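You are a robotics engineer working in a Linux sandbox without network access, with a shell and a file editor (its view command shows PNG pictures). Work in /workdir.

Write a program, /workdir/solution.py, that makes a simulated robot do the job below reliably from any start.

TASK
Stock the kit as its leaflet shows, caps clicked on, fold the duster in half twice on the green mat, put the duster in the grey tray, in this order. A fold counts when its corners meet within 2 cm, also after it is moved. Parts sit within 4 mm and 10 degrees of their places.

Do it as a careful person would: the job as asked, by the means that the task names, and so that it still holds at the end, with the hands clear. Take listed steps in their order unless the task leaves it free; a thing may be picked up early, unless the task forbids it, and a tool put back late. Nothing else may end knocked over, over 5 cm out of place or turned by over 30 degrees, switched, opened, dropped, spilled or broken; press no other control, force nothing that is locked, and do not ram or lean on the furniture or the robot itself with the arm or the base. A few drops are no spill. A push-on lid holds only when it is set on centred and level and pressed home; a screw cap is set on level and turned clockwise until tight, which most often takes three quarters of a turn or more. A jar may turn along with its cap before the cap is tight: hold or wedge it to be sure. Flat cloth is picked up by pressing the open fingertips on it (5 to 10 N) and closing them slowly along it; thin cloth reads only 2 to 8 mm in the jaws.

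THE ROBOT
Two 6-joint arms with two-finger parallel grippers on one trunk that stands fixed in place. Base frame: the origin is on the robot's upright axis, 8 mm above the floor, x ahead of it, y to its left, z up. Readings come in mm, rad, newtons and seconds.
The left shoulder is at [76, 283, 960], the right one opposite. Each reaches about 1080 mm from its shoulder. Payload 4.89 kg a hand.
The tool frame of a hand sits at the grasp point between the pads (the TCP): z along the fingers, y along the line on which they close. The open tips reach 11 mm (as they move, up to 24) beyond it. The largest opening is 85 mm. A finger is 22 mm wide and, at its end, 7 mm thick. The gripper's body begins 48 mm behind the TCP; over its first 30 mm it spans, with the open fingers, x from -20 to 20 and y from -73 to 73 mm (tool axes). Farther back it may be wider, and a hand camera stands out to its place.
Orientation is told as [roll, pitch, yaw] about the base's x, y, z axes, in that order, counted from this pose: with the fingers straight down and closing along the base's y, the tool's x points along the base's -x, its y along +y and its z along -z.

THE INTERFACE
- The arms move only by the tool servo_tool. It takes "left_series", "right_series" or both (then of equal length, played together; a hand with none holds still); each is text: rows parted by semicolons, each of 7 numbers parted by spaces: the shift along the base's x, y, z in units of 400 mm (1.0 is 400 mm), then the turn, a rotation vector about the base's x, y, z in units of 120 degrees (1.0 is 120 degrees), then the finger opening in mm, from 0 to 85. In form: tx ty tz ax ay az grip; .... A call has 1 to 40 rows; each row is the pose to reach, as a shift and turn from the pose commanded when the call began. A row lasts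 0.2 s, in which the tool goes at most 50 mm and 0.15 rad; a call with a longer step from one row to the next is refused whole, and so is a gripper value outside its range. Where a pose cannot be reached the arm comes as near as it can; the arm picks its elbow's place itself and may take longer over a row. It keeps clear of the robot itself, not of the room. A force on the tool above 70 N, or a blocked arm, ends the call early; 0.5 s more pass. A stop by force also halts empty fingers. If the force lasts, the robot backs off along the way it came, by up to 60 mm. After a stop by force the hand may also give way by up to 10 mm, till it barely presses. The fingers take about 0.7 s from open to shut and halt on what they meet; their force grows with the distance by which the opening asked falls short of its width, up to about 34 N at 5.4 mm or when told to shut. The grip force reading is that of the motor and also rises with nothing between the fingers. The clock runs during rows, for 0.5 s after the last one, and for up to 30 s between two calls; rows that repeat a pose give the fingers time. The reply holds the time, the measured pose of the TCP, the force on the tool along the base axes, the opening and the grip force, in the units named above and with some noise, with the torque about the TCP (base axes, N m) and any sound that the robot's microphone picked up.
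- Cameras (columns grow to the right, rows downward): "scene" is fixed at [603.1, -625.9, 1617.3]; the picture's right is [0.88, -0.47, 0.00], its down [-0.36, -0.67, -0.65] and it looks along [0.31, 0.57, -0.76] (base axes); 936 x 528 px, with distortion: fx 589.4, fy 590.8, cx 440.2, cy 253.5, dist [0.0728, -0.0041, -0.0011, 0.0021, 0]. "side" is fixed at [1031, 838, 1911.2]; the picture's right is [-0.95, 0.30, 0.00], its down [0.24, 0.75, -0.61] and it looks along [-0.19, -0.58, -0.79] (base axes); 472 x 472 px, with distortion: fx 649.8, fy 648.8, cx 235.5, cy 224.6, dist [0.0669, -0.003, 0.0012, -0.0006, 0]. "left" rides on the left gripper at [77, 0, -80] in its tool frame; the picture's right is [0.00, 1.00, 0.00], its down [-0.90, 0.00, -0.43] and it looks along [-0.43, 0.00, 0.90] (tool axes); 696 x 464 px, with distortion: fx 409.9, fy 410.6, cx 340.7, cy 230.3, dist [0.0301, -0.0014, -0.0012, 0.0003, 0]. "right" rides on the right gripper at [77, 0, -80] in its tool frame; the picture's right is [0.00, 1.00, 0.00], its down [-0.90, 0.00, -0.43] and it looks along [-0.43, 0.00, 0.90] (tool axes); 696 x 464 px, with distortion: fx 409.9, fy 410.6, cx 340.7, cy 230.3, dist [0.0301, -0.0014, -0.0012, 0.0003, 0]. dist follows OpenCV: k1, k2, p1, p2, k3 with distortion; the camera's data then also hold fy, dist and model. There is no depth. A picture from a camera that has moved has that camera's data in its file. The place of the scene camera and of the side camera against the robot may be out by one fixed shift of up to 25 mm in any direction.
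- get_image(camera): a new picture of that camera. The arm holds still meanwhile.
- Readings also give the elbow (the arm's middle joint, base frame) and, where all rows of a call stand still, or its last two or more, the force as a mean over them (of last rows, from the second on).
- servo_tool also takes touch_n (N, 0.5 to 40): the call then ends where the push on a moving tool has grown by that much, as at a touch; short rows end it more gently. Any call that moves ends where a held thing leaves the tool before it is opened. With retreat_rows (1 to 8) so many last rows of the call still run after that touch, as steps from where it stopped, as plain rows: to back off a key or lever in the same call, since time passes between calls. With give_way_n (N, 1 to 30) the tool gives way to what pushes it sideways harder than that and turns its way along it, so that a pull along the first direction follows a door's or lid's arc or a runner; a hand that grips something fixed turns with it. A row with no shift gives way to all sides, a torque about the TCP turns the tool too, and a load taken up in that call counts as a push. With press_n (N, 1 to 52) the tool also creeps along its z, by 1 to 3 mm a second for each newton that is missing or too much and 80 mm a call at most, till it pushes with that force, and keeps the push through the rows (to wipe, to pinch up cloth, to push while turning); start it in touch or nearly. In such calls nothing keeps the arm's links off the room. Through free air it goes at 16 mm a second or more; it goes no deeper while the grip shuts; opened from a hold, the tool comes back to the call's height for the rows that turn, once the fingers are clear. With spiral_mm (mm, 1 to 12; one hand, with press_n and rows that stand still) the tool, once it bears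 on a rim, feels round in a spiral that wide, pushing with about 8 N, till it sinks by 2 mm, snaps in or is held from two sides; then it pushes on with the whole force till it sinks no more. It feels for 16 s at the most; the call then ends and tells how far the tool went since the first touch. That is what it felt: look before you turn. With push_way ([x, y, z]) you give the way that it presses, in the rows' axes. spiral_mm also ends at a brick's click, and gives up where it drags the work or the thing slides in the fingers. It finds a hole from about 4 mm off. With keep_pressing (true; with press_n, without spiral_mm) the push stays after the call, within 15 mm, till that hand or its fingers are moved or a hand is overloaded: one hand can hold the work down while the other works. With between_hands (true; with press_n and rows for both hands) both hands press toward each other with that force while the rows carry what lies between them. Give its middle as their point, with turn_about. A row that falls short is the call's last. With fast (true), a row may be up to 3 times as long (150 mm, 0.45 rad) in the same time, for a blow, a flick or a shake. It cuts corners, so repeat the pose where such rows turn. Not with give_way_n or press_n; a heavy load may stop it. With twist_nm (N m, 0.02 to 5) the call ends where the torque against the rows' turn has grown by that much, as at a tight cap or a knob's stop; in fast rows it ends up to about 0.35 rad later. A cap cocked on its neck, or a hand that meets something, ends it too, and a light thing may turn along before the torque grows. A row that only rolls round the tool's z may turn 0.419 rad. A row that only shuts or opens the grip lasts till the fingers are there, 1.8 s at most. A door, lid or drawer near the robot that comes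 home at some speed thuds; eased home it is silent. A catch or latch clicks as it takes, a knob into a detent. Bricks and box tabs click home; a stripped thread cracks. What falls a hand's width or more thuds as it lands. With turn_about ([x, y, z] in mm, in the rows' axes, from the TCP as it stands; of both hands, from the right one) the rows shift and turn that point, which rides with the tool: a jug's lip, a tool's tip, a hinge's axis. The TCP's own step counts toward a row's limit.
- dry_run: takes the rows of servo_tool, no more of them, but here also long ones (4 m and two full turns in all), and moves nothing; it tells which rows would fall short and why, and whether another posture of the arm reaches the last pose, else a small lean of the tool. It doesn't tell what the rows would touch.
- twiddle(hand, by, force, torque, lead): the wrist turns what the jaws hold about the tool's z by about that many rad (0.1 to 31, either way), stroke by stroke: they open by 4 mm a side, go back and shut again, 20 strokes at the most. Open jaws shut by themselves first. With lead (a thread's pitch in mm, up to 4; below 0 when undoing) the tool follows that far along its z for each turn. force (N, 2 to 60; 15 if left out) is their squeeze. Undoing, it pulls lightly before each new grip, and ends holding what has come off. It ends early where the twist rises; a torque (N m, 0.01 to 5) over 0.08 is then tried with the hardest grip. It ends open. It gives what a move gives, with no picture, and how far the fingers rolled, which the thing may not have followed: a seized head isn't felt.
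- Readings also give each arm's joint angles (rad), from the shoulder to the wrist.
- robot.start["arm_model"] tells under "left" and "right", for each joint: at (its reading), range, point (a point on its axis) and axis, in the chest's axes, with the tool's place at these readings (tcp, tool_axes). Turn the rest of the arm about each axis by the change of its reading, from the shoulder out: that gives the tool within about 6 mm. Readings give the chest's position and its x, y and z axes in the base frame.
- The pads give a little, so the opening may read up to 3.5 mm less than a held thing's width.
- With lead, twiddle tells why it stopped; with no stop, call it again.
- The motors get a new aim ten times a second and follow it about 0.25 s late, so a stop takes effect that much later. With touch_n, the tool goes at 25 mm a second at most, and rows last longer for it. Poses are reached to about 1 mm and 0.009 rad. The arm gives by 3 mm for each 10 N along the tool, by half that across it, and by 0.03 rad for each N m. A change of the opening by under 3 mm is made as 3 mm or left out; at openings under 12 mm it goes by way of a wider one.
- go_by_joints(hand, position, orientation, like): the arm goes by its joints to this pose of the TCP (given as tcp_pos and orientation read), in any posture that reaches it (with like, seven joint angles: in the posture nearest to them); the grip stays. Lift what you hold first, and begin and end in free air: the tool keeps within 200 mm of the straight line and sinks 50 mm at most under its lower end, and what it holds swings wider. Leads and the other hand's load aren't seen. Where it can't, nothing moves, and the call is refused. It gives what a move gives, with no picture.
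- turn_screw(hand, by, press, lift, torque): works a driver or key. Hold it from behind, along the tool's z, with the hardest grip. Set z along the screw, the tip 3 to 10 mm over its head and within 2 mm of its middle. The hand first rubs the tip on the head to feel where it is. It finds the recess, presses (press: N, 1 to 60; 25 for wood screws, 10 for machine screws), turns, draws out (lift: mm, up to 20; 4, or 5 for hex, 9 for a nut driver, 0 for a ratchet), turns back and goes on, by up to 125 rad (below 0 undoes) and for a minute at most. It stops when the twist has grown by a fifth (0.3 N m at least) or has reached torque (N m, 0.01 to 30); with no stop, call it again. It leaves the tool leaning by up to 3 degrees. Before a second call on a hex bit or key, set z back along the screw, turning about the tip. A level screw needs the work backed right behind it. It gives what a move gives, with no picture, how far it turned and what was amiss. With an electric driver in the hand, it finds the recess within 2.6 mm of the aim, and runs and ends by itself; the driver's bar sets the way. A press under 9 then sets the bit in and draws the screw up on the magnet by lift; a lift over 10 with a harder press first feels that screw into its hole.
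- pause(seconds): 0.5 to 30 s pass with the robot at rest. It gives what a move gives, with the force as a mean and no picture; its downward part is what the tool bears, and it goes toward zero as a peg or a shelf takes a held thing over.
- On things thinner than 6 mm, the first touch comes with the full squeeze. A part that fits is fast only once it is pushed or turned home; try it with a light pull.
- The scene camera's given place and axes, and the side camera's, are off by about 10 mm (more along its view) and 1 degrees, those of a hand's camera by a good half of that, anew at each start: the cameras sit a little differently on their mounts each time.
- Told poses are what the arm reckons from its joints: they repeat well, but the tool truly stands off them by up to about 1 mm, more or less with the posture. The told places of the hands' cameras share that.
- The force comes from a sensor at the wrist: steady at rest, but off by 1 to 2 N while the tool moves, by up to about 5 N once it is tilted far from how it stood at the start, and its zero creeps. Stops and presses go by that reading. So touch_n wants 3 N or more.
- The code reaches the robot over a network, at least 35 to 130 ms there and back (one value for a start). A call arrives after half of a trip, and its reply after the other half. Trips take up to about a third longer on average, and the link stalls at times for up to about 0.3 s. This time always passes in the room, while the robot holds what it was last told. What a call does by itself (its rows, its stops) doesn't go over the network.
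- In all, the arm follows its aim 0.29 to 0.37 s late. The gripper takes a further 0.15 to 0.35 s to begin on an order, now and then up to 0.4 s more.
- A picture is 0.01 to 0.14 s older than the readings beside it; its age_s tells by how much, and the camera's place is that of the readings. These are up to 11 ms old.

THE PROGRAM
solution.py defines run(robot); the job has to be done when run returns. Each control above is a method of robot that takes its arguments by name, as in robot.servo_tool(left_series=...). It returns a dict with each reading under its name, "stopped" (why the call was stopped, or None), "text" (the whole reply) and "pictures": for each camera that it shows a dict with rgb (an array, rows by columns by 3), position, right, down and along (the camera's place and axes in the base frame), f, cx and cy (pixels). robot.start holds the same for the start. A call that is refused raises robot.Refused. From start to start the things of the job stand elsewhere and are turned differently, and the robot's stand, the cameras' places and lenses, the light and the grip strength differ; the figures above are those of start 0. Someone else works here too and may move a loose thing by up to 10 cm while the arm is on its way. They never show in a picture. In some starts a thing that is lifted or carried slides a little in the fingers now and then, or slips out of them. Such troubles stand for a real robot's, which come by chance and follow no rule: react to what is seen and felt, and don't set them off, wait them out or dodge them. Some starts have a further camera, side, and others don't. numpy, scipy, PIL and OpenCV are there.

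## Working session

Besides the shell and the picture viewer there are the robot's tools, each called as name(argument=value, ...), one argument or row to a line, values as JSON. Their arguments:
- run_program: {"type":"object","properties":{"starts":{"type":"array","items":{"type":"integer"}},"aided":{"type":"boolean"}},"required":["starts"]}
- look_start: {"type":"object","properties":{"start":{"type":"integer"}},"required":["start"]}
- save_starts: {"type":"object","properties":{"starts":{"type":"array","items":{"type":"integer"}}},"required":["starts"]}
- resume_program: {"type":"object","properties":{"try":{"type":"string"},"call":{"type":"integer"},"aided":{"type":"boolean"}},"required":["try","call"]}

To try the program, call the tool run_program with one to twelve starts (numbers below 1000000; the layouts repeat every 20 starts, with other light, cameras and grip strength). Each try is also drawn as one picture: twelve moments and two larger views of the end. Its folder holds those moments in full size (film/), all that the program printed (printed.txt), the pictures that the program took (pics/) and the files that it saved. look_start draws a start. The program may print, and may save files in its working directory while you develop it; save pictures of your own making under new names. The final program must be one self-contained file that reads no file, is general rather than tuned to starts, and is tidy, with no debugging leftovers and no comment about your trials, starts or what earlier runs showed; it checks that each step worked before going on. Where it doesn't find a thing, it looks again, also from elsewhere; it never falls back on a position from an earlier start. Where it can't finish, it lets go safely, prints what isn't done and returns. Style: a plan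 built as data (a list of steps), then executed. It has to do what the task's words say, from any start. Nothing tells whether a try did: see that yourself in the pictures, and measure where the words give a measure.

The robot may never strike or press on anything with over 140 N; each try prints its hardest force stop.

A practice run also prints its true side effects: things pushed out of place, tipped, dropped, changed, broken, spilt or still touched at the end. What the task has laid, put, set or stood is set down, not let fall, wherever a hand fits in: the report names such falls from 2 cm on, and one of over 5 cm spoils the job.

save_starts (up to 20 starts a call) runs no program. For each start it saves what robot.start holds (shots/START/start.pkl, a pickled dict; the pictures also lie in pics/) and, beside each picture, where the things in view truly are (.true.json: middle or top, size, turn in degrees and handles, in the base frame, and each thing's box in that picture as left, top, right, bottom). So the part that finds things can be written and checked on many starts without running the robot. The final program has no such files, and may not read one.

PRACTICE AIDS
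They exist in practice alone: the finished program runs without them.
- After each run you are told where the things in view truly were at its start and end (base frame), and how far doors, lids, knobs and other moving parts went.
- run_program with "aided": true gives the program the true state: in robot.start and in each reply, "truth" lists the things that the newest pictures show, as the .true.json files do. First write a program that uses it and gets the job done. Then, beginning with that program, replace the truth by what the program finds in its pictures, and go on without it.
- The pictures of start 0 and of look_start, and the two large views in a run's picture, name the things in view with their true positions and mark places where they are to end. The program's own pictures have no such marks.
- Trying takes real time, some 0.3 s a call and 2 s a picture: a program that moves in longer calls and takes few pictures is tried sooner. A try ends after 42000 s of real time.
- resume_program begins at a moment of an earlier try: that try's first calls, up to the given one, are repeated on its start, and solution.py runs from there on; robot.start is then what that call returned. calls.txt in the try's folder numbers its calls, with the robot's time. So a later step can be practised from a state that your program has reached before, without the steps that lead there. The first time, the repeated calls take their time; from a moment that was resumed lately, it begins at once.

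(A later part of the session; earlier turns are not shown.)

```bash
cd /workdir && cat src/20_vision.py src/30_kit.py
```

```text
# ---------------------------------------------------------------------------------- pictures

# Boxes of hue, saturation and value, in pictures scaled so that the kit is a middle grey.
ANY = (-360, 360)
COLOURS = {
    "white": [((-10, 70), (0.05, 0.2), (0.35, 9)), (ANY, (0, 0.2), (0.72, 9))],
    "teal": [((160, 195), (0.3, 1), (0.08, 9))],
    "purple": [((250, 300), (0.3, 1), (0.08, 9))],
    "red": [((-8, 11), (0.6, 1), (0.15, 9))],
    "yellow": [((39, 56), (0.72, 1), (0.25, 9))],
    "black": [(ANY, (0, 0.55), (0, 0.2))],
    "orange": [((11, 25), (0.62, 1), (0.55, 9)), ((11, 23), (0.76, 1), (0.3, 9))],
    "blue": [((208, 240), (0.3, 1), (0.06, 9))],
    "pink": [((-35, -3), (0.25, 0.72), (0.15, 9))],
    "green": [((115, 165), (0.18, 1), (0.08, 9))],
    "table": [((28, 46), (0.2, 0.43), (0.22, 9))],
}


def sample(image, pixels):
    """Image values at pixel places of any shape; NaN outside the image."""
    flat = np.clip(pixels.reshape(-1, 2), -9, 9999).astype(np.float32)
    rows = np.resize(flat, (len(flat) // 1024 + 1, 1024, 2))
    values = cv2.remap(image, rows, None, cv2.INTER_LINEAR, borderValue=(np.nan,) * 3)
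    return values.reshape(-1, *image.shape[2:])[:len(flat)].reshape(pixels.shape[:-1] + image.shape[2:])


class Shot:
    """A picture with its camera, corrected for the mount's error and the colour cast."""

    def __init__(self, picture, trim=np.zeros(6), gain=1.0):
        axes = np.column_stack([picture["right"], picture["down"], picture["along"]])
        told = Pose(np.array(picture["position"], float), Rotation.from_matrix(axes).as_matrix())
        self.pose = told.nudged(trim)
        self.rgb = (picture["rgb"] * gain / 255).astype(np.float32)
        self.focus = np.array([picture["f"], picture.get("fy", picture["f"])])
        self.centre = np.array([picture["cx"], picture["cy"]])
        self.lens = picture.get("dist", [0] * 5)
        self.hidden = np.zeros(self.rgb.shape[:2], bool)
        self.masks = {}

    def pixels(self, local):
        """Where points given in the camera's own frame appear."""
        flat = np.clip(local[..., :2] / np.maximum(local[..., 2:], 1e-3), -2, 2)
        x, y = flat[..., 0], flat[..., 1]
        k1, k2, p1, p2, k3 = self.lens
        r = x * x + y * y
        bulge = 1 + r * (k1 + r * (k2 + r * k3)) + 2 * (p1 * y + p2 * x)
        return np.stack([x * bulge + p2 * r, y * bulge + p1 * r], -1) * self.focus + self.centre

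    def project(self, points):
        return self.pixels(self.pose.inverse(points))

    def at(self, image, points):
        return sample(image, self.project(points))

    def darkness(self):
        """High where the picture is much darker than its surroundings."""
        grey = cv2.GaussianBlur(self.rgb.mean(2), (0, 0), 1) + 0.01
        return np.clip(1.6 * (1 - grey / cv2.dilate(grey, np.ones((21, 21)))), 0, 1)

    def mask(self, colour):
        """1 where the picture has that colour, 0 where it has not, NaN where it is hidden."""
        if colour not in self.masks:
            hsv = cv2.cvtColor(cv2.GaussianBlur(self.rgb, (0, 0), 0.8), cv2.COLOR_RGB2HSV)
            hsv[..., 0] = (hsv[..., 0] + 50) % 360 - 50
            mask = np.any([cv2.inRange(hsv, *np.array(box, float).T) for box in COLOURS[colour]], 0)
            mask = cv2.GaussianBlur(mask.astype(np.float32), (0, 0), 0.8)
            self.masks[colour] = np.where(self.hidden, np.nan, mask)
        return self.masks[colour]

    def cover(self, points):
        """The pixels that a convex body covers, and a narrow border."""
        hull = cv2.convexHull(self.project(points).round().astype(np.int32))
        covered = cv2.fillConvexPoly(np.zeros(self.hidden.shape, np.uint8), hull, 1)
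        return cv2.polylines(covered, [hull], True, 1, 3) > 0


def match_outline(rgb, mask, corners, reach):
    """Seeks the edge of a masked region across the convex outline of some pixels.

    Gives weights that mix the corners into outline points, the outline's normals there,
    the edge found along each normal, and which points of the outline were in view.
    """
    hull = cv2.convexHull(corners.astype(np.float32), returnPoints=False).ravel()
    sides = corners[np.roll(hull, -1)] - corners[hull]
    marks = np.r_[0, np.cumsum(norm(sides, axis=1))]
    spots = np.interp((np.arange(80) + 0.5) / 80 * marks[-1], marks, np.arange(len(marks)))
    side = np.minimum(spots.astype(int), len(hull) - 1)
    share, pick = (spots - side)[:, None], np.eye(len(corners))
    mix = pick[hull[side]] * (1 - share) + pick[np.roll(hull, -1)[side]] * share
    normals = unit(sides[side][:, ::-1] * [1, -1])
    offsets = np.arange(-reach - 2.5, reach + 2.6, 0.5)
    lines = (mix @ corners)[:, None] + offsets[:, None] * normals[:, None]
    strips = lines + np.array([-1, 0, 1])[:, None, None, None] * unit(sides[side])[:, None]
    colour, inside = sample(rgb, strips).mean(0), sample(mask, strips).mean(0)
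    drop = np.nan_to_num(inside[:, :-10] - inside[:, 10:])
    slope = np.nan_to_num(norm(colour[:, 3:-7] - colour[:, 7:-3], axis=-1))
    best, each = np.argmax(slope * np.clip(drop, 0, 0.5), 1), np.arange(len(mix))
    near = np.abs(offsets[5:-5] - offsets[5 + best, None]) <= 1.5
    peak = near * np.maximum(slope - 0.6 * slope[each, best, None], 0) + 1e-9
    found = mix @ corners + normals * (peak @ offsets[5:-5] / peak.sum(1))[:, None]
    good = drop[each, best] > 0.3
    return mix[good], normals[good], found[good], np.isfinite(inside.sum(1)) | good


def fit_outlines(model, images, spread, reaches=(8, 4, 2), start=None, weights=None):
    """Finds the numbers for which the outlines that model(numbers) gives lie on edges.

    images holds a picture and a mask for each outline, spread the likely size of each number.
    Gives the numbers and, for each outline, the share of it that met an edge.
    """
    numbers = np.zeros(len(spread)) if start is None else start

    def gaps(trial):
        return [np.sum((mix @ corners - found) * normals, 1)
                for corners, (mix, normals, found, _) in zip(model(trial), matches)]

    def cost(trial):
        gap = np.concatenate(gaps(trial)) / (0.25 * reach)
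        return np.r_[weight * np.sign(gap) * np.sqrt(np.log1p(gap ** 2)), trial / spread]

    for reach in reaches:
        matches = [match_outline(*image, corners, reach)
                   for image, corners in zip(images, model(numbers))]
        weight = np.repeat(weights or [1] * len(images), [len(match[0]) for match in matches])
        numbers = least_squares(cost, numbers, x_scale=spread, ftol=1e-4, method="lm").x
    return numbers, np.array([np.sum(np.abs(gap) < 1.2) / max(match[3].sum(), 30)
                              for gap, match in zip(gaps(numbers), matches)])


# ----------------------------------------------------------------------------------- the kit

SOCKET_Y = np.array([94.0, 48, 6, -28, -60, -96])
SOCKET_RADIUS = np.array([17.0, 17, 13, 8, 8, 10])
ROW = np.array([150.0, 0, 40])
SOCKET_FLOOR = 6
RIMS = np.array([ROW + Y * y + lathe([(0, radius)], 64) for y, radius in zip(SOCKET_Y, SOCKET_RADIUS)])
PADS = np.array([[[6.5, y, 10.3], [-6.5, y, 10.3], [-9.7, y, 9], [-11, y, 5.8], [-11, y, -10],
                  [4, y, -10]] for y in (-42.6, 42.6)])
SEARCH_HEIGHT = 770
CALIBRATION_VIEWS = {"left": [(330, 0.3, 0, 1.2), (330, 0.3, 0, -1.2), (230, 0.5, 0, 0)],
                     "right": [(400, 0.7, 0, 0.8), (400, 0.7, 0, -0.8), (300, 0.7, 0, 0)]}


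def spot_kit(shot):
    """The kit's rough frame, from its row of six dark holes, or None."""
    xs, ys, cell = np.arange(250, 1350, 1.5), np.arange(-800, 900, 1.5), 1.5
    grey = shot.at(shot.rgb.mean(2), lattice(xs, ys, [SEARCH_HEIGHT])).reshape(len(xs), -1)
    grey = cv2.GaussianBlur(np.nan_to_num(grey), (0, 0), 0.8)
    dark = grey < 0.62 * cv2.morphologyEx(grey, cv2.MORPH_CLOSE, np.ones((27, 27)))
    _, _, stats, centres = cv2.connectedComponentsWithStats(dark.astype(np.uint8))
    radii = np.sqrt(stats[:, 4] / np.pi) * cell
    round_ones = (radii > 4) & (radii < 26) & (stats[:, 2:4].max(1) * cell < 2.7 * radii)
    holes, radii = centres[round_ones, ::-1] * cell + [xs[0], ys[0]], radii[round_ones]
    for first, last in permutations(holes, 2):
        along = (first - last) / np.ptp(SOCKET_Y)
        scale = norm(along)
        if not 0.7 < scale < 1.4:
            continue
        middle = first - along * SOCKET_Y[0]
        gaps = norm(middle + SOCKET_Y[:, None, None] * along - holes, axis=2)
        sizes = radii[gaps.argmin(1)] / scale
        if gaps.min(1).max() < 3 and np.abs(sizes - SOCKET_RADIUS).max() < 2.5:
            centre = shot.pose.p + (np.r_[middle, SEARCH_HEIGHT] - shot.pose.p) / scale
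            axes = turn(Z * (bearing(along) - np.pi / 2))
            return Pose(centre - axes @ ROW, axes)
    return None


def search_kit(rig):
    """Looks for the kit in the first pictures, then from above all over the table."""
    def shots():
        yield from (Shot(picture) for picture in rig.robot.start["pictures"].values())
        for x, y in product((820, 650, 1000), (200, 450, -50)):
            rig.go("left", rig.view_pose("left", np.array([x, y, SEARCH_HEIGHT]), 430, 0.5))
            yield rig.look("left")

    for rough in filter(None, map(spot_kit, shots())):
        rig.go("left", rig.view_pose("left", rough(ROW), 380, 0.45))
        kit = spot_kit(rig.look("left"))
        if kit:
            return kit
    raise Setback("the kit is not to be seen")


def rough_mount(fingers, mount):
    """The shift of a hand's camera that brings the open pads onto their outline in a picture."""
    edges = np.linspace(PADS[:, [0, 3]], PADS[:, [1, 4]], 8)
    outward = 1.5 * np.array([Z, -X])
    shifts = lattice(np.arange(-20, 21), np.arange(-20, 21), np.arange(-24, 25, 2))
    grey = np.log(cv2.GaussianBlur(fingers.rgb.mean(2), (0, 0), 1.5) + 0.03)
    outer, inner = (sample(grey, fingers.pixels(mount.inverse(spots.reshape(-1, 3)) - shifts[:, None]))
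                    for spots in (edges + outward, edges - outward))
    return shifts[np.argmax(np.nan_to_num(np.minimum(outer - inner, 0.6)).mean(1))]


def calibrate(rig, hand, kit):
    """Finds how a camera sits on its hand, and its colour cast, from the fingers and the sockets."""
    rig.trim[hand], rig.gain[hand] = np.zeros(6), np.ones(3)
    shots = []
    for view in CALIBRATION_VIEWS[hand]:
        rig.go(hand, rig.view_pose(hand, kit(ROW), *view))
        shots.append(rig.look(hand))
    fingers, mount = Shot(rig.robot.start["pictures"][hand]), rig.mount[hand]
    fingers.rgb = np.mean([shot.rgb for shot in (fingers, *shots)], 0)
    shift = rough_mount(fingers, mount)
    kit = next((spot + shot.pose.R @ shift for shot in shots[::-1] if (spot := spot_kit(shot))), kit)

    def kit_at(numbers):
        return kit.nudged(np.r_[numbers[6:9], 0, 0, numbers[9]])

    def appearances(numbers, points):
        return [shot.pixels(shot.pose.nudged(numbers[:6]).inverse(kit_at(numbers)(points)))
                for shot in shots]

    def model(numbers):
        pads = fingers.pixels(mount.nudged(numbers[:6]).inverse(PADS))
        return [*pads, *np.concatenate(appearances(numbers, RIMS))]

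    images = [(fingers.rgb, fingers.darkness())] * len(PADS)
    for shot in shots:
        images += [(shot.rgb, shot.darkness())] * len(RIMS)
    numbers, seen = fit_outlines(model, images, [8] * 3 + [10] * 3 + [20] * 4, (10, 6, 3, 2),
                                 np.r_[shift, np.zeros(7)], [10, 10] + [1] * (len(images) - 2))
    if seen[:2].min() < 0.3 or seen[2:].reshape(len(shots), -1).mean(1).min() < 0.4:
        raise Setback(f"the {hand} camera could not be calibrated")
    top = appearances(numbers, ROW + lattice([-24, 24], np.arange(-100, 101, 10), [0]))
    greys = np.vstack([sample(shot.rgb, pixels) for shot, pixels in zip(shots, top)])
    rig.trim[hand], rig.gain[hand] = numbers[:6], 0.5 / np.nanmedian(greys, 0)
    return kit_at(numbers)
```

```bash
cd /workdir && cat src/40_parts.py src/50_plan.py
```

```text
# --------------------------------------------------------------------------------- the parts

@dataclass(frozen=True)
class Kind:
    """A sort of part. Its coloured body and its head are (height, radius) pairs from its foot."""
    name: str
    colour: str
    body: tuple
    head: tuple
    keep_free: float
    sunk: float = 0

    @property
    def radius(self):
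        return max(radius for _, radius in self.body)

    @property
    def barrel(self):
        return max(height for height, radius in self.body if radius > 0.8 * self.radius)

    @property
    def length(self):
        return (self.body + self.head)[-1][0]


NECK = ((78, 6.3), (80, 3))
BRISTLES = ((88, 5), (104, 5.5))
FLASK = ((0, 15), (1.5, 16), (58, 16), (66, 8))
HANDLE = ((0, 6), (1.5, 7), (75, 7), (78, 6))
WHITE = Kind("white bottle", "white", FLASK, NECK, 38)
TEAL = Kind("teal bottle", "teal", FLASK, NECK, 38)
TUBE = Kind("swab tube", "purple", ((0, 11), (1.5, 12), (58, 12), (67, 7.5)), NECK, 38)
SOFT = Kind("red brush", "red", HANDLE, BRISTLES, 50, 22)
BRASS = Kind("yellow brush", "yellow", HANDLE, BRISTLES, 50, 22)
PEN = Kind("pen", "black", ((0, 8), (1.5, 9), (76, 9), (78, 8)), ((87, 5), (98, 1)), 50, 22)
CAP = Kind("bottle cap", "orange", ((0, 11), (15, 11), (18, 9.5)), (), 1.5)
PEN_CAP = Kind("pen cap", "blue", ((0, 9), (22, 9), (25, 7.5)), (), -1)


@dataclass(eq=False)
class Part:
    """A part whose pose has its origin at the foot and z toward the head."""
    kind: Kind
    pose: Pose

    @property
    def upright(self):
        return self.pose.axis[2] > 0.95

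    @property
    def middle(self):
        return self.pose(Z * self.kind.barrel / 2)

    def solid(self):
        return self.pose(lathe(self.kind.body + self.kind.head))


def floor_at(kit, points):
    """The height of what a thing would rest on there: table, tray or socket block."""
    x, y, _ = np.moveaxis(kit.inverse(points), -1, 0)
    return kit.p[2] + (np.abs(y) < 120) * (4 * (np.abs(x) < 118) + ROW[2] * (np.abs(x - ROW[0]) < 32))


def likeness(shots, kind, feet, axis, sunk):
    """For trial places of a part, how well its colour fills its outline and ends there."""
    spots = [(share, angle) for share in (0, 0.25, 0.5, 0.75, 1) for angle in (0, np.pi)]
    spots += [(0, -np.pi * k / 4) for k in (1, 2, 3)]
    spots += [] if kind.head else [(1, np.pi * k / 4) for k in (1, 2, 3)]
    shares, angles = np.array(spots).T[..., None, None]
    spine = feet + axis * (sunk + shares * (kind.barrel - sunk))
    contrasts = []
    for shot in shots:
        sight = unit(spine[4] - shot.pose.p)
        across = unit(np.cross(axis, sight))
        across, along = across * np.cos(angles), np.cross(sight, across) * np.sin(angles)
        rim = spine + kind.radius * (across + along * np.abs(sight @ axis)[:, None])
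        mask, outward = shot.mask(kind.colour), 2.5 * (across + along)
        rays, top = rim + outward - shot.pose.p, spine[8] - shot.pose.p
        slope = rays @ axis + 1e-9
        behind_top = norm(rays * (top @ axis / slope)[..., None] - top, axis=-1) < kind.radius + 1
        contrast = shot.at(mask, rim - outward) - shot.at(mask, rim + outward)
        contrasts.append(np.where(behind_top, np.nan, contrast))
    contrasts = np.vstack(contrasts)
    return np.nansum(contrasts, 0) / (np.isfinite(contrasts).sum(0) + 0.7 * len(spots))


def body_images(shots, part):
    """Each picture with the mask of a part's body, less what its own head may cover."""
    head = part.pose(lathe([(part.kind.body[-1][0], 6), *part.kind.head]))
    return [(shot.rgb, np.where(shot.cover(head) & bool(part.kind.head), np.nan,
                                shot.mask(part.kind.colour))) for shot in shots]


def refine(shots, part, sunk, spread, reaches=(8, 4, 2)):
    """The part moved onto its outline in the pictures, and the share of the outline that fits."""
    body = lathe([(max(height, sunk), radius) for height, radius in part.kind.body])

    def pose_at(numbers):
        return part.pose.turned(numbers[3:] / 1000, part.middle) + numbers[:3]

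    numbers, seen = fit_outlines(
        lambda numbers: [shot.project(pose_at(numbers)(body)) for shot in shots],
        body_images(shots, part), spread, reaches)
    return Part(part.kind, pose_at(numbers)), seen.max()


STANDING = np.array([5, 5, 1e-3, 1e-3, 1e-3, 1e-3])
LYING = np.array([5, 5, 0.3, 20, 20, 200])


def sharpen(shots, part):
    """Refines the pose of a loose part."""
    if abs(part.pose.axis[2]) > 0.95:
        return refine(shots, part, part.kind.sunk, STANDING)
    return refine(shots, part, 0, LYING)


def spot_parts(shots, kit, kind, count, area):
    """Up to count loose parts of a kind at the given spots, standing or lying, likeliest first."""
    ground = area * LEVEL + Z * floor_at(kit, area)[:, None]
    half = kind.barrel / 2
    stances = [(Z * (half + SOCKET_FLOOR * bool(kind.sunk)), [Z], kind.sunk),
               (Z * kind.radius, toward(np.arange(0, np.pi, 3 / (half + kind.radius))), 0)]
    trials = []
    for rise, directions, sunk in stances:
        hits = np.array([shot.at(shot.mask(kind.colour), ground + rise) for shot in shots])
        middles = (ground + rise)[np.nansum(hits, 0) > 0.45 * np.isfinite(hits).sum(0) + 0.3]
        for axis in directions if len(middles) else []:
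            feet, axes = middles - axis * half, np.tile(axis, (len(middles), 1))
            trials.append(np.c_[likeness(shots, kind, feet, axis, sunk), feet, axes, middles])
    trials, found = np.vstack(trials or [np.zeros((0, 10))]), []
    while len(found) < count + 3 and trials[:, 0].max(initial=0) > 0.22:
        score, *best = trials[trials[:, 0].argmax()]
        foot, axis, middle = np.reshape(best, (3, 3))
        trials = trials[norm(trials[:, 7:] - middle, axis=1) > 1.8 * kind.radius]
        part, seen = sharpen(shots, Part(kind, Pose(foot, turn(swing(Z, axis)))))
        part.score = (score, seen)
        found.append((score * seen, part))
    return [part for merit, part in sorted(found, key=lambda item: -item[0])[:count] if merit > 0.2]


# ------------------------------------------------------------------------ obstacles and grasps

TAKE_PLAY, LEAVE_PLAY = 12, 6


def hand_points(opening):
    """Points all over the hand and its camera, in the tool's frame."""
    housings = [((-56, -30), (-18, 18), (-122, -85)), ((62, 102), (-22, 22), (-120, -82)),
                ((38, 62), (-10, 10), (-130, -108))]
    points = [lathe([(-height, 38) for height in range(104, 243, 12)], 24)]
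    for index, box in enumerate(finger_boxes(opening) + housings):
        spacing = 4 if index < 4 else 9
        grid = lattice(*(np.linspace(a, b, 2 + int(abs(b - a) / spacing)) for a, b in box))
        points.append(grid[((grid == grid.min(0)) | (grid == grid.max(0))).any(1)])
    return np.vstack(points)


WRIST_SHELL = lathe([(-62, 0), (-57, 25), (-44, 44), (-25, 57), (0, 62)], 16)


def arm_points(hand, pose, local):
    """The hand's points at a pose, with the undersides of the wrist joints."""
    points = pose(local) - 8 * Z * (local[:, 2:] < -30)
    return np.vstack([points, *(joint + WRIST_SHELL for joint in wrist(hand, pose)[0])])


def disc(radius):
    return cv2.getStructuringElement(cv2.MORPH_ELLIPSE, (2 * radius + 1,) * 2)


def opened(mask, radius):
    """The mask without its pieces narrower than a disc."""
    return cv2.morphologyEx(mask.astype(np.uint8), cv2.MORPH_OPEN, disc(radius)) > 0


class Relief:
    """Heights over the table, in cells of 1 mm laid out along the kit's axes."""
    XS, YS = np.arange(-300, 520), np.arange(-300, 620)

    def __init__(self, frame, heights=None):
        self.frame = frame
        self.heights = np.zeros((len(self.XS), len(self.YS)), np.uint8) if heights is None else heights

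    def cells(self, points):
        cells = (self.frame.inverse(points)[:, :2] - [self.XS[0], self.YS[0]]).round()
        return np.clip(cells, 0, np.subtract(self.heights.shape, 1)).astype(np.int32)

    def footprint(self, points):
        hull = cv2.convexHull(np.ascontiguousarray(self.cells(points)[:, ::-1]))
        return cv2.fillConvexPoly(np.zeros_like(self.heights), hull, 1)

    def add(self, points):
        height = np.uint8(np.clip(points[:, 2].max() - self.frame.p[2], 0, 255))
        self.heights = np.maximum(self.heights, self.footprint(points) * height)

    def widened(self, margin):
        return Relief(self.frame, cv2.dilate(self.heights, disc(margin)))

    def depth(self, points):
        """How deep the deepest of the points lies; below zero where all are clear."""
        return np.max(self.heights[tuple(self.cells(points).T)] + self.frame.p[2] - points[:, 2])


def known_relief(kit, parts):
    """The kit and the given parts."""
    relief = Relief(kit)
    for box in (((118, 182), (-120, 120), [ROW[2]]), ((-118, -109), (-120, 120), [27]),
                ((109, 118), (-120, 120), [27]), ((-118, 118), (112, 120), [27]),
                ((-118, 118), (-120, -112), [27])):
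        relief.add(kit(lattice(*box)))
    for part in parts:
        profile = part.kind.body + part.kind.head
        for piece in zip(profile) if part.upright else [profile]:
            relief.add(part.pose(lathe(piece)))
    return relief


def clutter_relief(shots, kit, parts):
    """Other things, from where no picture shows bare table: low, large, or the leaning leaflet."""
    relief = Relief(kit)
    ground = kit(lattice(relief.XS[::2], relief.YS[::2], [0])).reshape(len(relief.XS) // 2, -1, 3)

    def views(*colours):
        return np.array([shot.at(sum(map(shot.mask, colours)), ground) for shot in shots])

    bare = views("table", "green", "pink")
    covered = np.isfinite(bare).any(0) & ~np.any([opened(view > 0.5, 1) for view in bare], 0)
    covered &= np.cumsum(np.any([opened(view > 0.9, 4) for view in bare], 0), 0) > 0
    for own in (kit(lattice([-125, 205], [-128, 126], [0])), *(part.solid() for part in parts)):
        covered &= relief.footprint(own)[::2, ::2] == 0
    low = opened(covered, 4)
    large = opened(~opened(~low, 8), 20)
    paper = large & (np.cumsum(large & opened((views("white") > 0.5).any(0), 3), 0) > 0)
    heights = np.maximum(low * 32, np.where(paper, 4 * np.cumsum(large, 0), 110 * large))
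    heights = np.pad(np.minimum(heights, 255)[1:-1, 1:-1], 1).astype(np.uint8)
    relief = Relief(kit, heights.repeat(2, 0).repeat(2, 1))
    held = [part.pose.p for part in parts if part.kind.sunk and part.upright
            and floor_at(kit, part.pose.p) == kit.p[2]]
    if len(held) > 1:
        block = lattice([-26, 26], [-23, 23], [24]) @ turn(Z * bearing(held[0] - held[-1])).T
        relief.add(np.vstack([foot + block for foot in held]))
    return relief


class Room:
    """What the left arm has to keep clear of."""

    def __init__(self, kit, parts, clutter):
        known = known_relief(kit, parts)
        self.layers = [(known.widened(margin), price)
                       for margin, price in ((1, np.inf), (4, 8), (8, 3), (15, 1))]
        self.layers += [(clutter.widened(margin), price) for margin, price in ((2, 15), (15, 3))]

    def price(self, pose, local):
        points = arm_points("left", pose, local)
        return sum(price for relief, price in self.layers if relief.depth(points) > 0)

    def lift_needed(self, points):
        return max(relief.depth(points) for relief, _ in self.layers) + 15


@dataclass
class Grasp:
    """A part's pose in the tool's frame, and the tool's poses where it takes and leaves it."""
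    price: float
    hold: Pose
    take: Pose
    leave: Pose


def tool_axes(axis, pitched):
    """The tool's axes that close level across a part, held at that pitch, and point down enough."""
    if abs(axis[2]) > 0.95:
        closing = unit(np.cross(axis, toward(np.radians(np.arange(0, 360, 10)))))
    else:
        closing = unit(np.cross(axis, [Z, -Z]))
    axes = np.stack([np.cross(closing, axis), closing, 0 * closing + axis], -1) @ pitched.T
    return axes[axes[:, 2, 2] < -0.5]


def hold_pose(kind, pitched, ups):
    """Where a part sits in the fingers, so that their tips clear what it rests on at both ends."""
    tip, axis = tip_reach(2 * kind.radius), pitched[:, 2]
    corners = np.array([[-11, 0, tip], [11, 0, tip]])
    centre, along = Z * (tip - 10), kind.barrel / 2
    for up in sorted(ups, key=lambda up: abs(up @ axis)):
        above = np.max((centre - corners) @ up)
        if abs(up @ axis) < 0.95:
            centre = centre - up * max(0, above - kind.radius + 1.5)
        else:
            along = kind.keep_free + above if up @ axis > 0 else kind.length - 1.5 - above
    return Pose(centre - axis * along, pitched)


def cheapest(room, axes, foot, hold, local, bound):
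    """Of the tool poses with those axes that have the part at foot, the best one and its price."""
    poses = Pose(foot - axes @ hold.p, axes)
    _, stretch, roll = wrist("left", poses)
    stretch = np.maximum(stretch, wrist("left", poses + Z * 110)[1] - 8)
    prices = 6 * np.arccos(np.minimum(-axes[:, 2, 2], 1)) ** 2 + 0.5 * np.abs(roll)
    prices += np.maximum(stretch - 760, 0) / 35
    prices[(stretch > MAX_STRETCH) | (np.abs(roll) > MAX_ROLL)] = np.inf
    best = np.inf, None
    for index in np.argsort(prices):
        if prices[index] >= min(best[0], bound):
            break
        pose = Pose(poses.p[index], axes[index])
        price = prices[index] + room.price(pose, local)
        best = (price, pose) if price < best[0] else best
    return best


def plan_grasp(room, part, goal, room_at_goal):
    """The grasp with the most room and least lean that brings a part to the goal, or None."""
    best = Grasp(np.inf, None, None, None)
    wide, narrow = (hand_points(2 * part.kind.radius + play) for play in (TAKE_PLAY, LEAVE_PLAY))
    for pitch in sorted(np.radians(np.arange(-180, 180, 5)), key=abs):
        pitched = turn(Y * (np.pi - pitch))
        takes, leaves = tool_axes(part.pose.axis, pitched), tool_axes(goal.axis, pitched)
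        if len(takes) and len(leaves):
            hold = hold_pose(part.kind, pitched, [takes[0, 2], leaves[0, 2]])
            first, take = cheapest(room, takes, part.pose.p, hold, wide, best.price)
            if first < best.price:
                second, leave = cheapest(room_at_goal, leaves, goal.p, hold, narrow, best.price - first)
                best = min(best, Grasp(first + second, hold, take, leave), key=lambda grasp: grasp.price)
    return best if best.hold else None
```

```bash
cd /workdir && cat src/60_bench.py dev/s3.py dev/tail_common.py dev/b.sh dev/ed.py
```

```text
# ---------------------------------------------------------------------------------- stocking

STOCK = {WHITE: 1, TEAL: 1, TUBE: 1, SOFT: 1, BRASS: 1, PEN: 1, CAP: 3, PEN_CAP: 1}
CAP_SEAT = {CAP: 64, PEN_CAP: 77}
SURVEY_VIEWS = [(200, 100, 0.35, -0.5), (200, 330, 0.35, 0.5), (20, 330, 0.35, 1.0),
                (-150, 300, 0.25, 0.6), (-150, 100, 0.3, -0.6), (20, 120, 0.35, -0.8)]


class Bench:
    """The kit and its parts as last seen, and the left hand's work on them."""

    def __init__(self, rig, kit):
        self.rig, self.kit = rig, kit
        self.loose, self.fitted = [], []
        self.clutter = Relief(kit)

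    def room(self, *without):
        parts = [part for part in self.loose + self.fitted if part not in without]
        return Room(self.kit, parts, self.clutter)

    def travel(self, room, goal, load=np.zeros((0, 3))):
        """Rises as far as the way calls for, crosses over and comes down to the goal."""
        now = self.rig.pose("left")
        local = np.vstack([hand_points(self.rig.opening["left"]), load])
        level = max(pose.p[2] + room.lift_needed(arm_points("left", pose, local))
                    for pose in trace({"left": [now, goal]}, 15)["left"])
        above = [pose + Z * (level - pose.p[2]) for pose in (now, goal) if level > pose.p[2] + 1]
        self.rig.go("left", *(drawn_in("left", pose) for pose in above), goal, step=35)

    def look_at(self, target, *view):
        room, pose = self.room(), self.rig.view_pose("left", target, *view)
        lift = room.lift_needed(arm_points("left", pose, hand_points(self.rig.opening["left"])))
        self.travel(room, drawn_in("left", pose + Z * max(lift, 0)))
        return self.rig.look("left")

    def survey(self):
        """Finds the loose parts and whatever else stands about."""
        self.rig.opening["left"] = OPEN
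        shots = [self.look_at(self.kit([x, y, 20]), 380, tilt, side, side)
                 for x, y, tilt, side in SURVEY_VIEWS]
        area = self.kit(lattice(np.arange(-220, 400, 2), np.arange(-150, 470, 2), [0]))
        self.loose = [part for kind, count in STOCK.items()
                      for part in spot_parts(shots, self.kit, kind, count, area)]
        self.clutter = clutter_relief(shots, self.kit, self.loose)

    def socket(self, index):
        return Pose(self.kit([ROW[0], SOCKET_Y[index], SOCKET_FLOOR]), self.kit.R)

    def take(self, part, grasp):
        """Looks once more from close by, closes on the part and checks that it is in the jaws."""
        rig, width = self.rig, 2 * part.kind.radius
        rig.opening["left"] = width + TAKE_PLAY
        self.travel(self.room(), grasp.take + -75 * grasp.take.axis)
        seen, fit = sharpen([rig.look("left")], part)
        log('  seen', part.kind.name, round(fit, 2), seen.pose.p - part.pose.p, terr(rig.reply['truth'], seen))
        if fit < 0.5:
            raise Setback(f"the {part.kind.name} is not where it was")
        take = seen.pose @ part.pose.inverse @ grasp.take
        if rig.follow({"left": [take + -60 * take.axis, take]}, touch_n=6):
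            log('  touched', rig.pose('left').p - take.p)
        rig.settle("left", take)
        rig.grip("left", width - 6)
        return rig.pose("left").inverse @ take @ grasp.hold


import pickle,time
def run(robot):
    rig=Rig(robot); rig.park('right')
    kit=calibrate(rig,'left',search_kit(rig)); log('left',kit.p,np.degrees(bearing(kit.R[:,0])),rig.trim['left'],rig.gain['left'],tfind(robot.start['truth'],'grey tray')[0]['top'])
    pickle.dump((kit.p,kit.R,rig.trim,rig.gain),open('cal.pkl','wb'))
    b=Bench(rig,kit); b.survey()
    for p in b.loose: log(p.kind.name,np.array(p.score),terr(robot.start['truth'],p))
    for kind,i in ((WHITE,0),(TEAL,1),(TUBE,2),(CAP,0),(CAP,1),(CAP,2),(SOFT,3),(BRASS,4),(PEN,5)):
        part=[p for p in b.loose if p.kind is kind][0]; goal=b.socket(i)+Z*CAP_SEAT.get(kind,0); base=b.fitted[i] if kind is CAP else None
        t=time.process_time(); g=plan_grasp(b.room(part),part,goal,b.room(part,base))
        log(kind.name,'price',round(g.price,1),attitude('left',g.take),attitude('left',g.leave),round(time.process_time()-t,1))
        hold=b.take(part,g); b.loose.remove(part); held=lambda: terr(rig.reply['truth'],Part(kind,rig.pose('left')@hold))
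        log('  took',brief(rig.reply),held())
        leave=g.leave@g.hold@hold.inverse; load=Part(kind,hold).solid(); entry=16 if kind is CAP else 34
        b.travel(b.room(),leave+Z*(entry+50),load); rig.look('left'); log('  over',brief(rig.reply),held())
        rig.go('left',leave+Z*(entry+5)); rig.settle('left',leave+Z*(entry+5)); log('  off',rig.pose('left').p-leave.p,turn_between(leave.R,rig.pose('left').R)*1000)
        rig.shift('left',-Z*(entry+9),touch_n=5); log('  down',rig.pose('left').p-leave.p,brief(rig.reply),held())
        if kind is CAP:
            for f in (15,30,45):
                rig.grip('left',rig.opening['left'],6,press_n=f,push_way=[0,0,-1]); log('  press',rig.pose('left').p-leave.p,brief(rig.reply),held())
                if 'click' in rig.reply['text']: break
        elif rig.pose('left').p[2]-leave.p[2]>4:
            rig.grip('left',rig.opening['left'],6,press_n=10,push_way=[0,0,-1],spiral_mm=5); log('  spiral',rig.pose('left').p-leave.p,brief(rig.reply),held())
        rig.look('left')
        rig.grip('left',2*kind.radius+LEAVE_PLAY); rig.shift('left',-60*leave.axis); b.fitted.append(Part(kind,goal)); rig.look('left')
        log('  left',terr(rig.reply['truth'],b.fitted[-1]),brief(rig.reply))
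    part=b.loose[0]; rig.opening['left']=85
    for k in (0,1):
        side=(bearing(part.pose.axis)+k*np.pi-bearing(part.middle-SHOULDER['left'])+np.pi)%(2*np.pi)-np.pi
        b.look_at(part.middle,200,.6,side,side)

np.set_printoptions(precision=2,suppress=True,linewidth=200)
def log(*a):
    with open('log.txt','a') as f: f.write(' '.join(str(x) for x in a)+'\n')
def tfind(tr,name): return [t for t in tr if t['name']==name]
TN={'white bottle':'contact cleaner bottle','teal bottle':'screen cleaner bottle','swab tube':'swab tube','red brush':'soft brush','yellow brush':'brass brush','pen':'contact pen','bottle cap':'bottle cap','pen cap':'pen cap'}
def terr(T,part):
    c=part.pose(Z*part.kind.length/2); L=tfind(T,TN[part.kind.name])
    if not L: return 'no truth'
    t=min(L,key=lambda t:norm(t['centre']-c)); return f"{(c-t['centre']).round(1)} tilt {t['tilt']}/{np.degrees(np.arccos(min(1,part.pose.axis[2]))):.0f}"+(f" yaw {t['yaw']}/{np.degrees(bearing(part.pose.axis)):.0f}" if t['tilt']>5 else '')
def brief(r,h='left'):
    extra=[l for l in r['text'].split('\n') if not l.startswith(('left','right','chest','time_s'))]
    return f"t={r['time_s']} p={r[h+'_tcp_pos']} F={r[h+'_ft_force']} w={r[h+'_gripper_width']} gf={r[h+'_gripper_force']} {extra}".replace('changed by as much as was asked','..')
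#!/bin/bash
cd /workdir; if [ -z "$1" ]; then cat src/*.py > solution.py; else cat src/*.py dev/tail_common.py "${@/#/dev/}" > solution.py; fi; python3 -m py_compile solution.py; wc -l solution.py
def sub(f,a,b):
    import glob
    f=glob.glob(f'/workdir/src/{f}*')[0] if f[0].isdigit() else f
    s=open(f).read(); assert s.count(a)==1,(f,a,s.count(a)); open(f,'w').write(s.replace(a,b))
def cut(f,a,z,b):
    import glob
    f=glob.glob(f'/workdir/src/{f}*')[0] if f[0].isdigit() else f
    s=open(f).read(); assert s.count(a)==1,(f,a,s.count(a)); i=s.index(a); j=s.index(z,i+len(a)) if z else len(s); open(f,'w').write(s[:i]+b+s[j:])
```

View /workdir/start0/pics/000_scene.png

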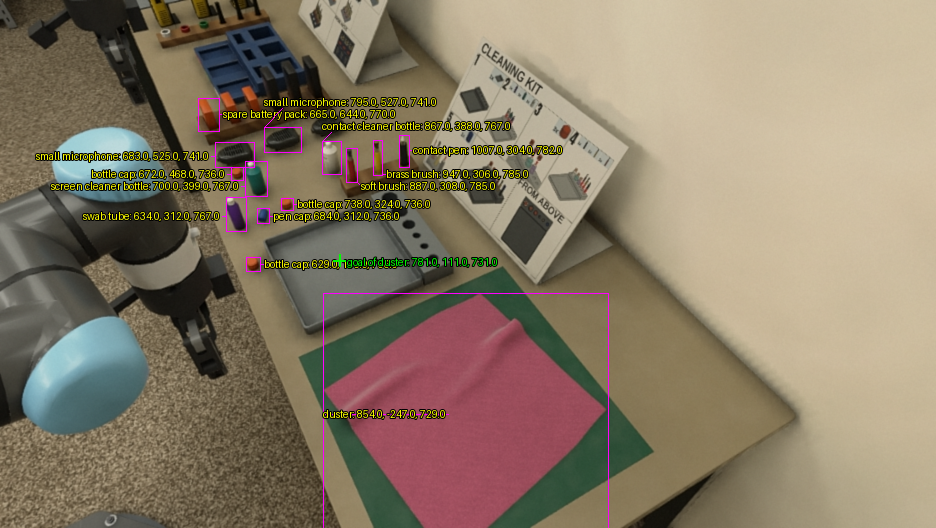

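```bash
cd /workdir && ls runs | tail -12; ls runs/018_start3 runs/018_start3/pics | head -150 | tr '\n' ' '; cat runs/018_start3/log.txt | cut -c1-260 | head -90
```

```text
015_start5
016_start0
016_start1
016_start13
016_start18
016_start4
016_start8
017_start1
017_start12
017_start8
018_start13
018_start3
runs/018_start3: cal.pkl calls.txt film film.png log.txt pics printed.txt solution.py  runs/018_start3/pics: 000_left.json 000_left.png 000_right.json 000_right.png 000_scene.json 000_scene.png 000_side.json 000_side.png 005_left.json 005_left.png 009_left.json 009_left.png 013_left.json 013_left.png 016_left.json 016_left.png 020_left.json 020_left.png 023_left.json 023_left.png 027_left.json 027_left.png 030_left.json 030_left.png 034_left.json 034_left.png 038_left.json 038_left.png 042_left.json 042_left.png 052_left.json 052_left.png 060_left.json 060_left.png 064_left.json 064_left.png 068_left.json 068_left.png 078_left.json 078_left.png 085_left.json 085_left.png 089_left.json 089_left.png 093_left.json 093_left.png 103_left.json 103_left.png 111_left.json 111_left.png 115_left.json 115_left.png 119_left.json 119_left.png 127_left.json 127_left.png 139_left.json 139_left.png 143_left.json 143_left.png 147_left.json 147_left.png 156_left.json 156_left.png 167_left.json 167_left.png 171_left.json 171_left.png 175_left.json 175_left.png 184_left.json 184_left.png 195_left.json 195_left.png 199_left.json 199_left.png 202_left.json 202_left.png 211_left.json 211_left.png 221_left.json 221_left.png 225_left.json 225_left.png 228_left.json 228_left.png 237_left.json 237_left.png 246_left.json 246_left.png 250_left.json 250_left.png 253_left.json 253_left.png 262_left.json 262_left.png 271_left.json 271_left.png 275_left.json 275_left.png 278_left.json 278_left.png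 281_left.json 281_left.png left [636.71  22.17 738.52] -11.58562712554592 [ 2.37  3.55  5.99 -5.49  0.77 -2.68] [1.18 1.13 1.14] [636.0, 22.0, 743.0]
white bottle [0.67 0.96] [ 0.8 -0.1 -0.5] tilt 0/0
teal bottle [0.42 0.72] [ 2.3  0.2 -0.5] tilt 0/0
swab tube [0.56 0.95] [ 2.4 -0.8 -0.5] tilt 0/0
red brush [0.7  0.85] [-0.5  0.3 -0.5] tilt 0/0
yellow brush [0.71 0.97] [-0.1  0.1 -0.5] tilt 0/0
pen [0.65 0.87] [-0.7  0.3 -0.5] tilt 0/0
bottle cap [0.79 1.  ] [ 2.1  0.4 -0.5] tilt 0/0
bottle cap [0.8  0.99] [ 1.1 -0.7 -0.5] tilt 0/0
bottle cap [0.73 0.78] [ 0.8 -0.5 -0.5] tilt 0/0
pen cap [0.61 1.  ] [ 0.7 -0.8  0.1] tilt 90/88 yaw 5.0/6
white bottle price 0.4 [-0.  0. -0.] [ 0.    0.   -1.05] 0.1
  seen white bottle 0.78 [-0.16  0.25  0.  ] [ 0.6  0.1 -0.5] tilt 0/0
  took t=58.6 p=[672.9, 282.3, 800.3] F=[0.4, -0.1, 0.1] w=31.2 gf=24.4 [] [ 0.6  0.1 -0.5] tilt 0/0
  over t=63.9 p=[802.3, 84.2, 890.5] F=[0.3, -0.4, -0.7] w=31.2 gf=24.6 [] [ 1.1 -0.6 -0.3] tilt 0/0
  off [ 0.38 -0.08 39.7 ] [-5.58 -4.34  2.21]
  down [ 0.18 -0.48  1.9 ] t=70.1 p=[803.0, 83.5, 808.2] F=[0.4, -0.1, 0.4] w=31.2 gf=23.7 ["stopped in row 1 (left hand): the force on the tool ..; the commanded pose now lies on the row's line, as far along as the tool got"] [ 0.8 -0.4 -0.6] tilt 0/0
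  left [ 0.5  0.1 -2.5] tilt 0/0 t=74.8 p=[802.3, 83.7, 868.1] F=[0.4, -0.6, -0.2] w=38.0 gf=0.0 []
teal bottle price 0.6 [-0. -0.  0.] [ 0.   0.  -1.4] 0.1
  seen teal bottle 0.5 [-0.27  0.33  0.  ] [ 2.   0.5 -0.5] tilt 0/0
  took t=86.4 p=[852.1, 323.3, 799.6] F=[0.3, -0.4, 0.0] w=30.8 gf=22.3 [] [ 2.   0.5 -0.5] tilt 0/0
  over t=91.1 p=[792.8, 38.8, 889.8] F=[0.0, -0.4, -0.5] w=30.4 gf=21.1 [] [ 1.1 -2.  -0.3] tilt 0/0
  off [ 0.14 -0.05 39.2 ] [ 0.35 -1.97  2.26]
  down [ 0.44 -0.65  2.  ] t=96.5 p=[793.5, 38.3, 807.6] F=[0.6, -0.4, 1.0] w=30.4 gf=21.0 ["stopped in row 1 (left hand): the force on the tool ..; the commanded pose now lies on the row's line, as far along as the tool got"] [ 0.8 -1.6 -0.5] tilt 0/0
  left [ 0.3 -0.9 -2.5] tilt 0/0 t=101.1 p=[792.6, 38.5, 868.0] F=[0.0, 0.1, -0.1] w=38.4 gf=0.0 []
swab tube price 1.3 [-0.08  0.04  1.05] [ 0.09 -0.02 -1.75] 0.2
  seen swab tube 0.55 [-1.95  2.12  0.  ] [ 0.4  1.3 -0.5] tilt 0/0
  took t=114.8 p=[836.4, 205.7, 802.0] F=[0.1, 0.0, 0.3] w=23.2 gf=25.8 [] [ 0.4  1.3 -0.5] tilt 0/0
  over t=121.6 p=[783.8, -2.5, 891.9] F=[-0.3, 0.1, 0.3] w=23.2 gf=25.8 [] [ 0.4 -0.8 -0.6] tilt 1/0
  off [-0.26  0.28 39.3 ] [ 0.77 -7.21  2.93]
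  down [-0.06  0.08  2.1 ] t=127.7 p=[784.0, -2.7, 810.1] F=[0.2, -0.1, 1.0] w=23.2 gf=26.2 ["stopped in row 1 (left hand): the force on the tool ..; the commanded pose now lies on the row's line, as far along as the tool got"] [ 1.  -1.  -0.4] tilt 0/0
  left [ 0.9 -1.1 -2.5] tilt 0/0 t=132.4 p=[783.1, -7.4, 869.8] F=[-0.2, 0.4, 0.0] w=30.0 gf=0.1 []
bottle cap price 0.4 [ 0. -0. -0.] [ 0.    0.   -1.05] 0.1
  seen bottle cap 0.98 [-0.25 -0.07  0.  ] [ 1.8  0.3 -0.5] tilt 0/0
  took t=144.4 p=[719.6, 327.2, 764.6] F=[-0.2, -0.5, 0.6] w=21.7 gf=30.6 [] [ 1.8  0.3 -0.5] tilt 0/0
  over t=148.5 p=[802.1, 84.2, 900.5] F=[-0.4, 0.2, 0.1] w=21.7 gf=30.6 [] [ 1.3 -0.8 -0.6] tilt 0/0
  off [ 0.2   0.35 20.8 ] [-4.97  0.58  2.2 ]
  down [ 0.7  -0.15  7.5 ] t=153.8 p=[803.0, 84.1, 842.1] F=[0.5, -0.3, 2.0] w=21.7 gf=30.7 ["stopped in row 1 (left hand): the force on the tool ..; the commanded pose now lies on the row's line, as far along as the tool got"] [ 1.2 -0.1 -1. ] tilt 1/0
  press [ 1.   -0.45  7.  ] t=155.7 p=[803.3, 83.8, 841.6] F=[-0.2, 0.2, 14.2] w=21.7 gf=30.4 [] [ 1.6 -0.4 -0.5] tilt 1/0
  press [ 1.7  -1.05  1.  ] t=157.5 p=[804.0, 83.2, 835.6] F=[-2.8, 0.8, 27.2] w=21.3 gf=22.4 ['heard: snap'] [ 1.4 -1.  -5.5] tilt 0/1
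  press [ 1.7  -1.15 -0.2 ] t=159.4 p=[804.0, 83.1, 834.4] F=[-4.9, 2.2, 45.2] w=21.3 gf=22.9 [] [ 1.5 -0.1 -6.7] tilt 0/1
  left [-0.5  0.1 -6.5] tilt 0/0 t=164.9 p=[802.2, 84.0, 869.8] F=[0.7, 0.0, 0.3] w=28.5 gf=0.0 []
bottle cap price 0.5 [-0. -0.  0.] [ 0.    0.   -1.22] 0.1
  seen bottle cap 0.92 [-0.21  1.42  0.  ] [ 0.9  0.7 -0.5] tilt 0/0
  took t=176.9 p=[704.8, 203.6, 764.3] F=[0.8, 0.0, -0.1] w=21.7 gf=29.4 [] [ 0.9  0.7 -0.5] tilt 0/0
  over t=181.3 p=[792.8, 40.1, 900.1] F=[-0.6, 0.2, -0.3] w=21.7 gf=29.8 [] [ 0.3 -1.  -0.7] tilt 0/0
  off [ 0.43  0.41 21.7 ] [-0.26 -2.22  1.73]
  down [0.03 0.01 7.2 ] t=186.4 p=[792.8, 40.1, 841.5] F=[-0.2, 0.3, 1.8] w=21.7 gf=30.4 ["stopped in row 1 (left hand): the force on the tool ..; the commanded pose now lies on the row's line, as far along as the tool got"] [ 0.4 -0.9 -1.3] tilt 0/0
  press [ 0.83 -0.09  6.  ] t=188.2 p=[793.6, 40.0, 840.3] F=[-3.3, 1.2, 15.2] w=21.7 gf=30.3 ['heard: snap'] [ 1.2 -1.  -0.5] tilt 0/0
  press [ 1.03 -0.29  0.8 ] t=190.7 p=[793.8, 39.8, 835.1] F=[-4.2, 0.5, 29.7] w=21.7 gf=24.7 [] [ 0.5 -1.4 -5.7] tilt 0/1
  press [ 1.63 -0.49  0.  ] t=192.6 p=[794.4, 39.6, 834.3] F=[-7.2, 0.7, 46.0] w=21.7 gf=24.1 [] [ 1.2 -0.6 -6.5] tilt 1/1
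  left [-0.7  0.1 -6.5] tilt 0/0 t=198.0 p=[793.1, 41.0, 869.3] F=[-0.1, -0.1, -0.3] w=27.7 gf=0.0 []
bottle cap price 0.5 [-0.   -0.   -0.17] [ 0.   0.  -1.4] 0.1
  seen bottle cap 0.99 [0.23 0.33 0.  ] [ 1.  -0.1 -0.5] tilt 0/0
  took t=211.2 p=[531.9, 244.6, 764.3] F=[0.2, 0.3, 0.8] w=21.7 gf=23.1 [] [ 0.   0.9 -0.5] tilt 0/0
  over t=215.8 p=[783.8, -2.5, 900.4] F=[0.1, 0.3, 0.3] w=21.7 gf=23.4 [] [ 0.8  0.4 -0.4] tilt 0/0
  off [-0.62  0.18 21.4 ] [-4.06 -5.79  0.75]
  down [0.48 0.68 7.1 ] t=221.1 p=[785.4, -2.3, 841.4] F=[0.6, 0.4, 1.2] w=21.7 gf=23.1 ["stopped in row 1 (left hand): the force on the tool ..; the commanded pose now lies on the row's line, as far along as the tool got"] [ 0.4  0.5 -1.4] tilt 0/0
  press [1.28 0.38 6.5 ] t=223.0 p=[786.2, -2.6, 840.8] F=[-0.6, 0.6, 14.1] w=21.7 gf=22.9 [] [ 0.3  0.2 -1. ] tilt 0/1
  press [ 1.48 -0.32 -1.  ] t=224.8 p=[786.4, -3.3, 833.3] F=[-2.3, 1.3, 24.9] w=21.3 gf=21.3 ['heard: snap'] [ 0.6 -0.5 -7.5] tilt 1/1
  press [ 1.58 -0.72 -2.9 ] t=226.8 p=[786.5, -3.7, 831.4] F=[-4.3, 1.6, 44.0] w=21.7 gf=23.1 [] [ 0.7  0.1 -9.4] tilt 1/1
  left [-1.1 -0.1 -6.5] tilt 0/0 t=232.2 p=[785.5, -1.9, 865.8] F=[0.4, -0.2, -0.4] w=28.5 gf=0.1 []
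red brush price 1.6 [ 0.    0.   -0.17] [ 0.   -0.   -1.57] 0.1
  seen red brush 0.89 [-0.47  0.62 -0.  ] [-1.   0.9 -0.5] tilt 0/0
  took t=244.2 p=[766.4, 160.0, 819.4] F=[0.1, 0.0, 2.6] w=14.1 gf=26.6 [] [-1.   0.9 -0.5] tilt 0/0
  over t=248.8 p=[778.0, -35.2, 902.7] F=[0.2, -0.2, 1.2] w=13.7 gf=25.8 [] [-0.2  1.9 -1.2] tilt 1/1
  off [ 0.09 -0.29 38.9 ] [-0.02 -9.   -0.82]
  down [-0.01  0.21 32.3 ] t=253.8 p=[778.2, -35.5, 851.7] F=[0.3, 1.1, 1.0] w=13.7 gf=26.3 ["stopped in row 1 (left hand): the force on the tool ..; the commanded pose now lies on the row's line, as far along as the tool got"] [ 0.2  1.8 -1.2] tilt 0/1
  spiral [-2.41  4.41  1.3 ] t=273.3 p=[775.8, -31.3, 820.7] F=[-1.6, 1.7, 8.2] w=13.7 gf=26.1 ['the left tool went since the first touch: [-2.4, 4.1, -0.6]'] [-0.1  1.8 -1.2] tilt 1/1
  left [ 2.  -2.4 -2.5] tilt 0/0 t=278.2 p=[776.4, -31.8, 876.7] F=[0.4, 0.1, -0.1] w=20.5 gf=0.0 []
yellow brush price 2.0 [ 0.    0.   -0.17] [ 0.   -0.   -1.75] 0.2
  seen yellow brush 0.91 [-1.03  0.74 -0.  ] [-1.2  0.8 -0.5] tilt 0/0
  took t=291.1 p=[824.4, 148.8, 818.9] F=[-0.2, 0.1, 0.0] w=14.1 gf=24.2 [] [-1.2  0.8 -0.5] tilt 0/0
  over t=296.7 p=[771.9, -66.3, 902.7] F=[0.7, -0.1, 0.3] w=13.7 gf=23.6 [] [0.9 2.3 0.3] tilt 0/0
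  off [-0.25  1.   38.7 ] [ 0.17  0.99 -5.21]
  down [-0.65  1.1  35.1 ] t=301.6 p=[770.9, -65.2, 854.0] F=[0.3, 0.3, 1.2] w=13.7 gf=23.6 ["stopped in row 1 (left hand): the force on the tool ..; the commanded pose now lies on the row's line, as far along as the tool got"] [0.9 2.4 0.6] tilt 0/0
  spiral [-1.25  4.1   2.9 ] t=308.4 p=[770.3, -62.2, 821.8] F=[0.0, 0.2, 1.3] w=13.7 gf=23.8 ['the left tool went since the first touch: [-0.8, 3.1, -32.3]', 'stopped in row 6 (left hand): it sank and bears again, or is held from two sides; the commanded pose
  left [ 1.6 -2.7 -2.5] tilt 0/0 t=312.9 p=[770.1, -62.2, 881.9] F=[0.6, 0.4, 0.1] w=19.8 gf=0.1 []
pen price 2.0 [-0.02 -0.09 -0.17] [ 0.08 -0.03  1.22] 0.1
  seen pen 0.78 [ 0.07  0.15 -0.  ] [-0.6  0.4 -0.5] tilt 0/0
  took t=326.0 p=[883.3, 137.1, 819.6] F=[0.0, 0.4, 0.3] w=17.9 gf=27.8 [] [-0.6  1.4 -0.5] tilt 1/0
  over t=331.3 p=[764.2, -102.8, 903.5] F=[0.2, 0.5, 0.5] w=17.9 gf=27.5 [] [-0.1 -0.7 -0.6] tilt 1/0
  off [ 0.68 -0.38 38.5 ] [-9.82 -0.67 -2.58]
  down [ 0.48 -0.08 34.  ] t=336.1 p=[765.0, -103.2, 853.6] F=[0.1, 0.1, 1.0] w=17.9 gf=27.3 ["stopped in row 1 (left hand): the force on the tool ..; the commanded pose now lies on the row's line, as far along as the tool got"] [-0.1 -0.3 -0.5] tilt 0/1
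  spiral [-4.02 -0.08  2.2 ] t=346.3 p=[760.5, -103.2, 821.8] F=[-0.1, 1.0, 1.8] w=17.9 gf=24.0 ['the left tool went since the first touch: [-4.4, 0.5, -32.0]', 'stopped in row 6 (left hand): it sank and bears again, or is held from two sides; the commanded po
  left [ 2.4 -3.  -2.5] tilt 0/0 t=350.9 p=[758.8, -107.5, 881.0] F=[-0.5, 0.4, 0.4] w=23.6 gf=0.1 []
```

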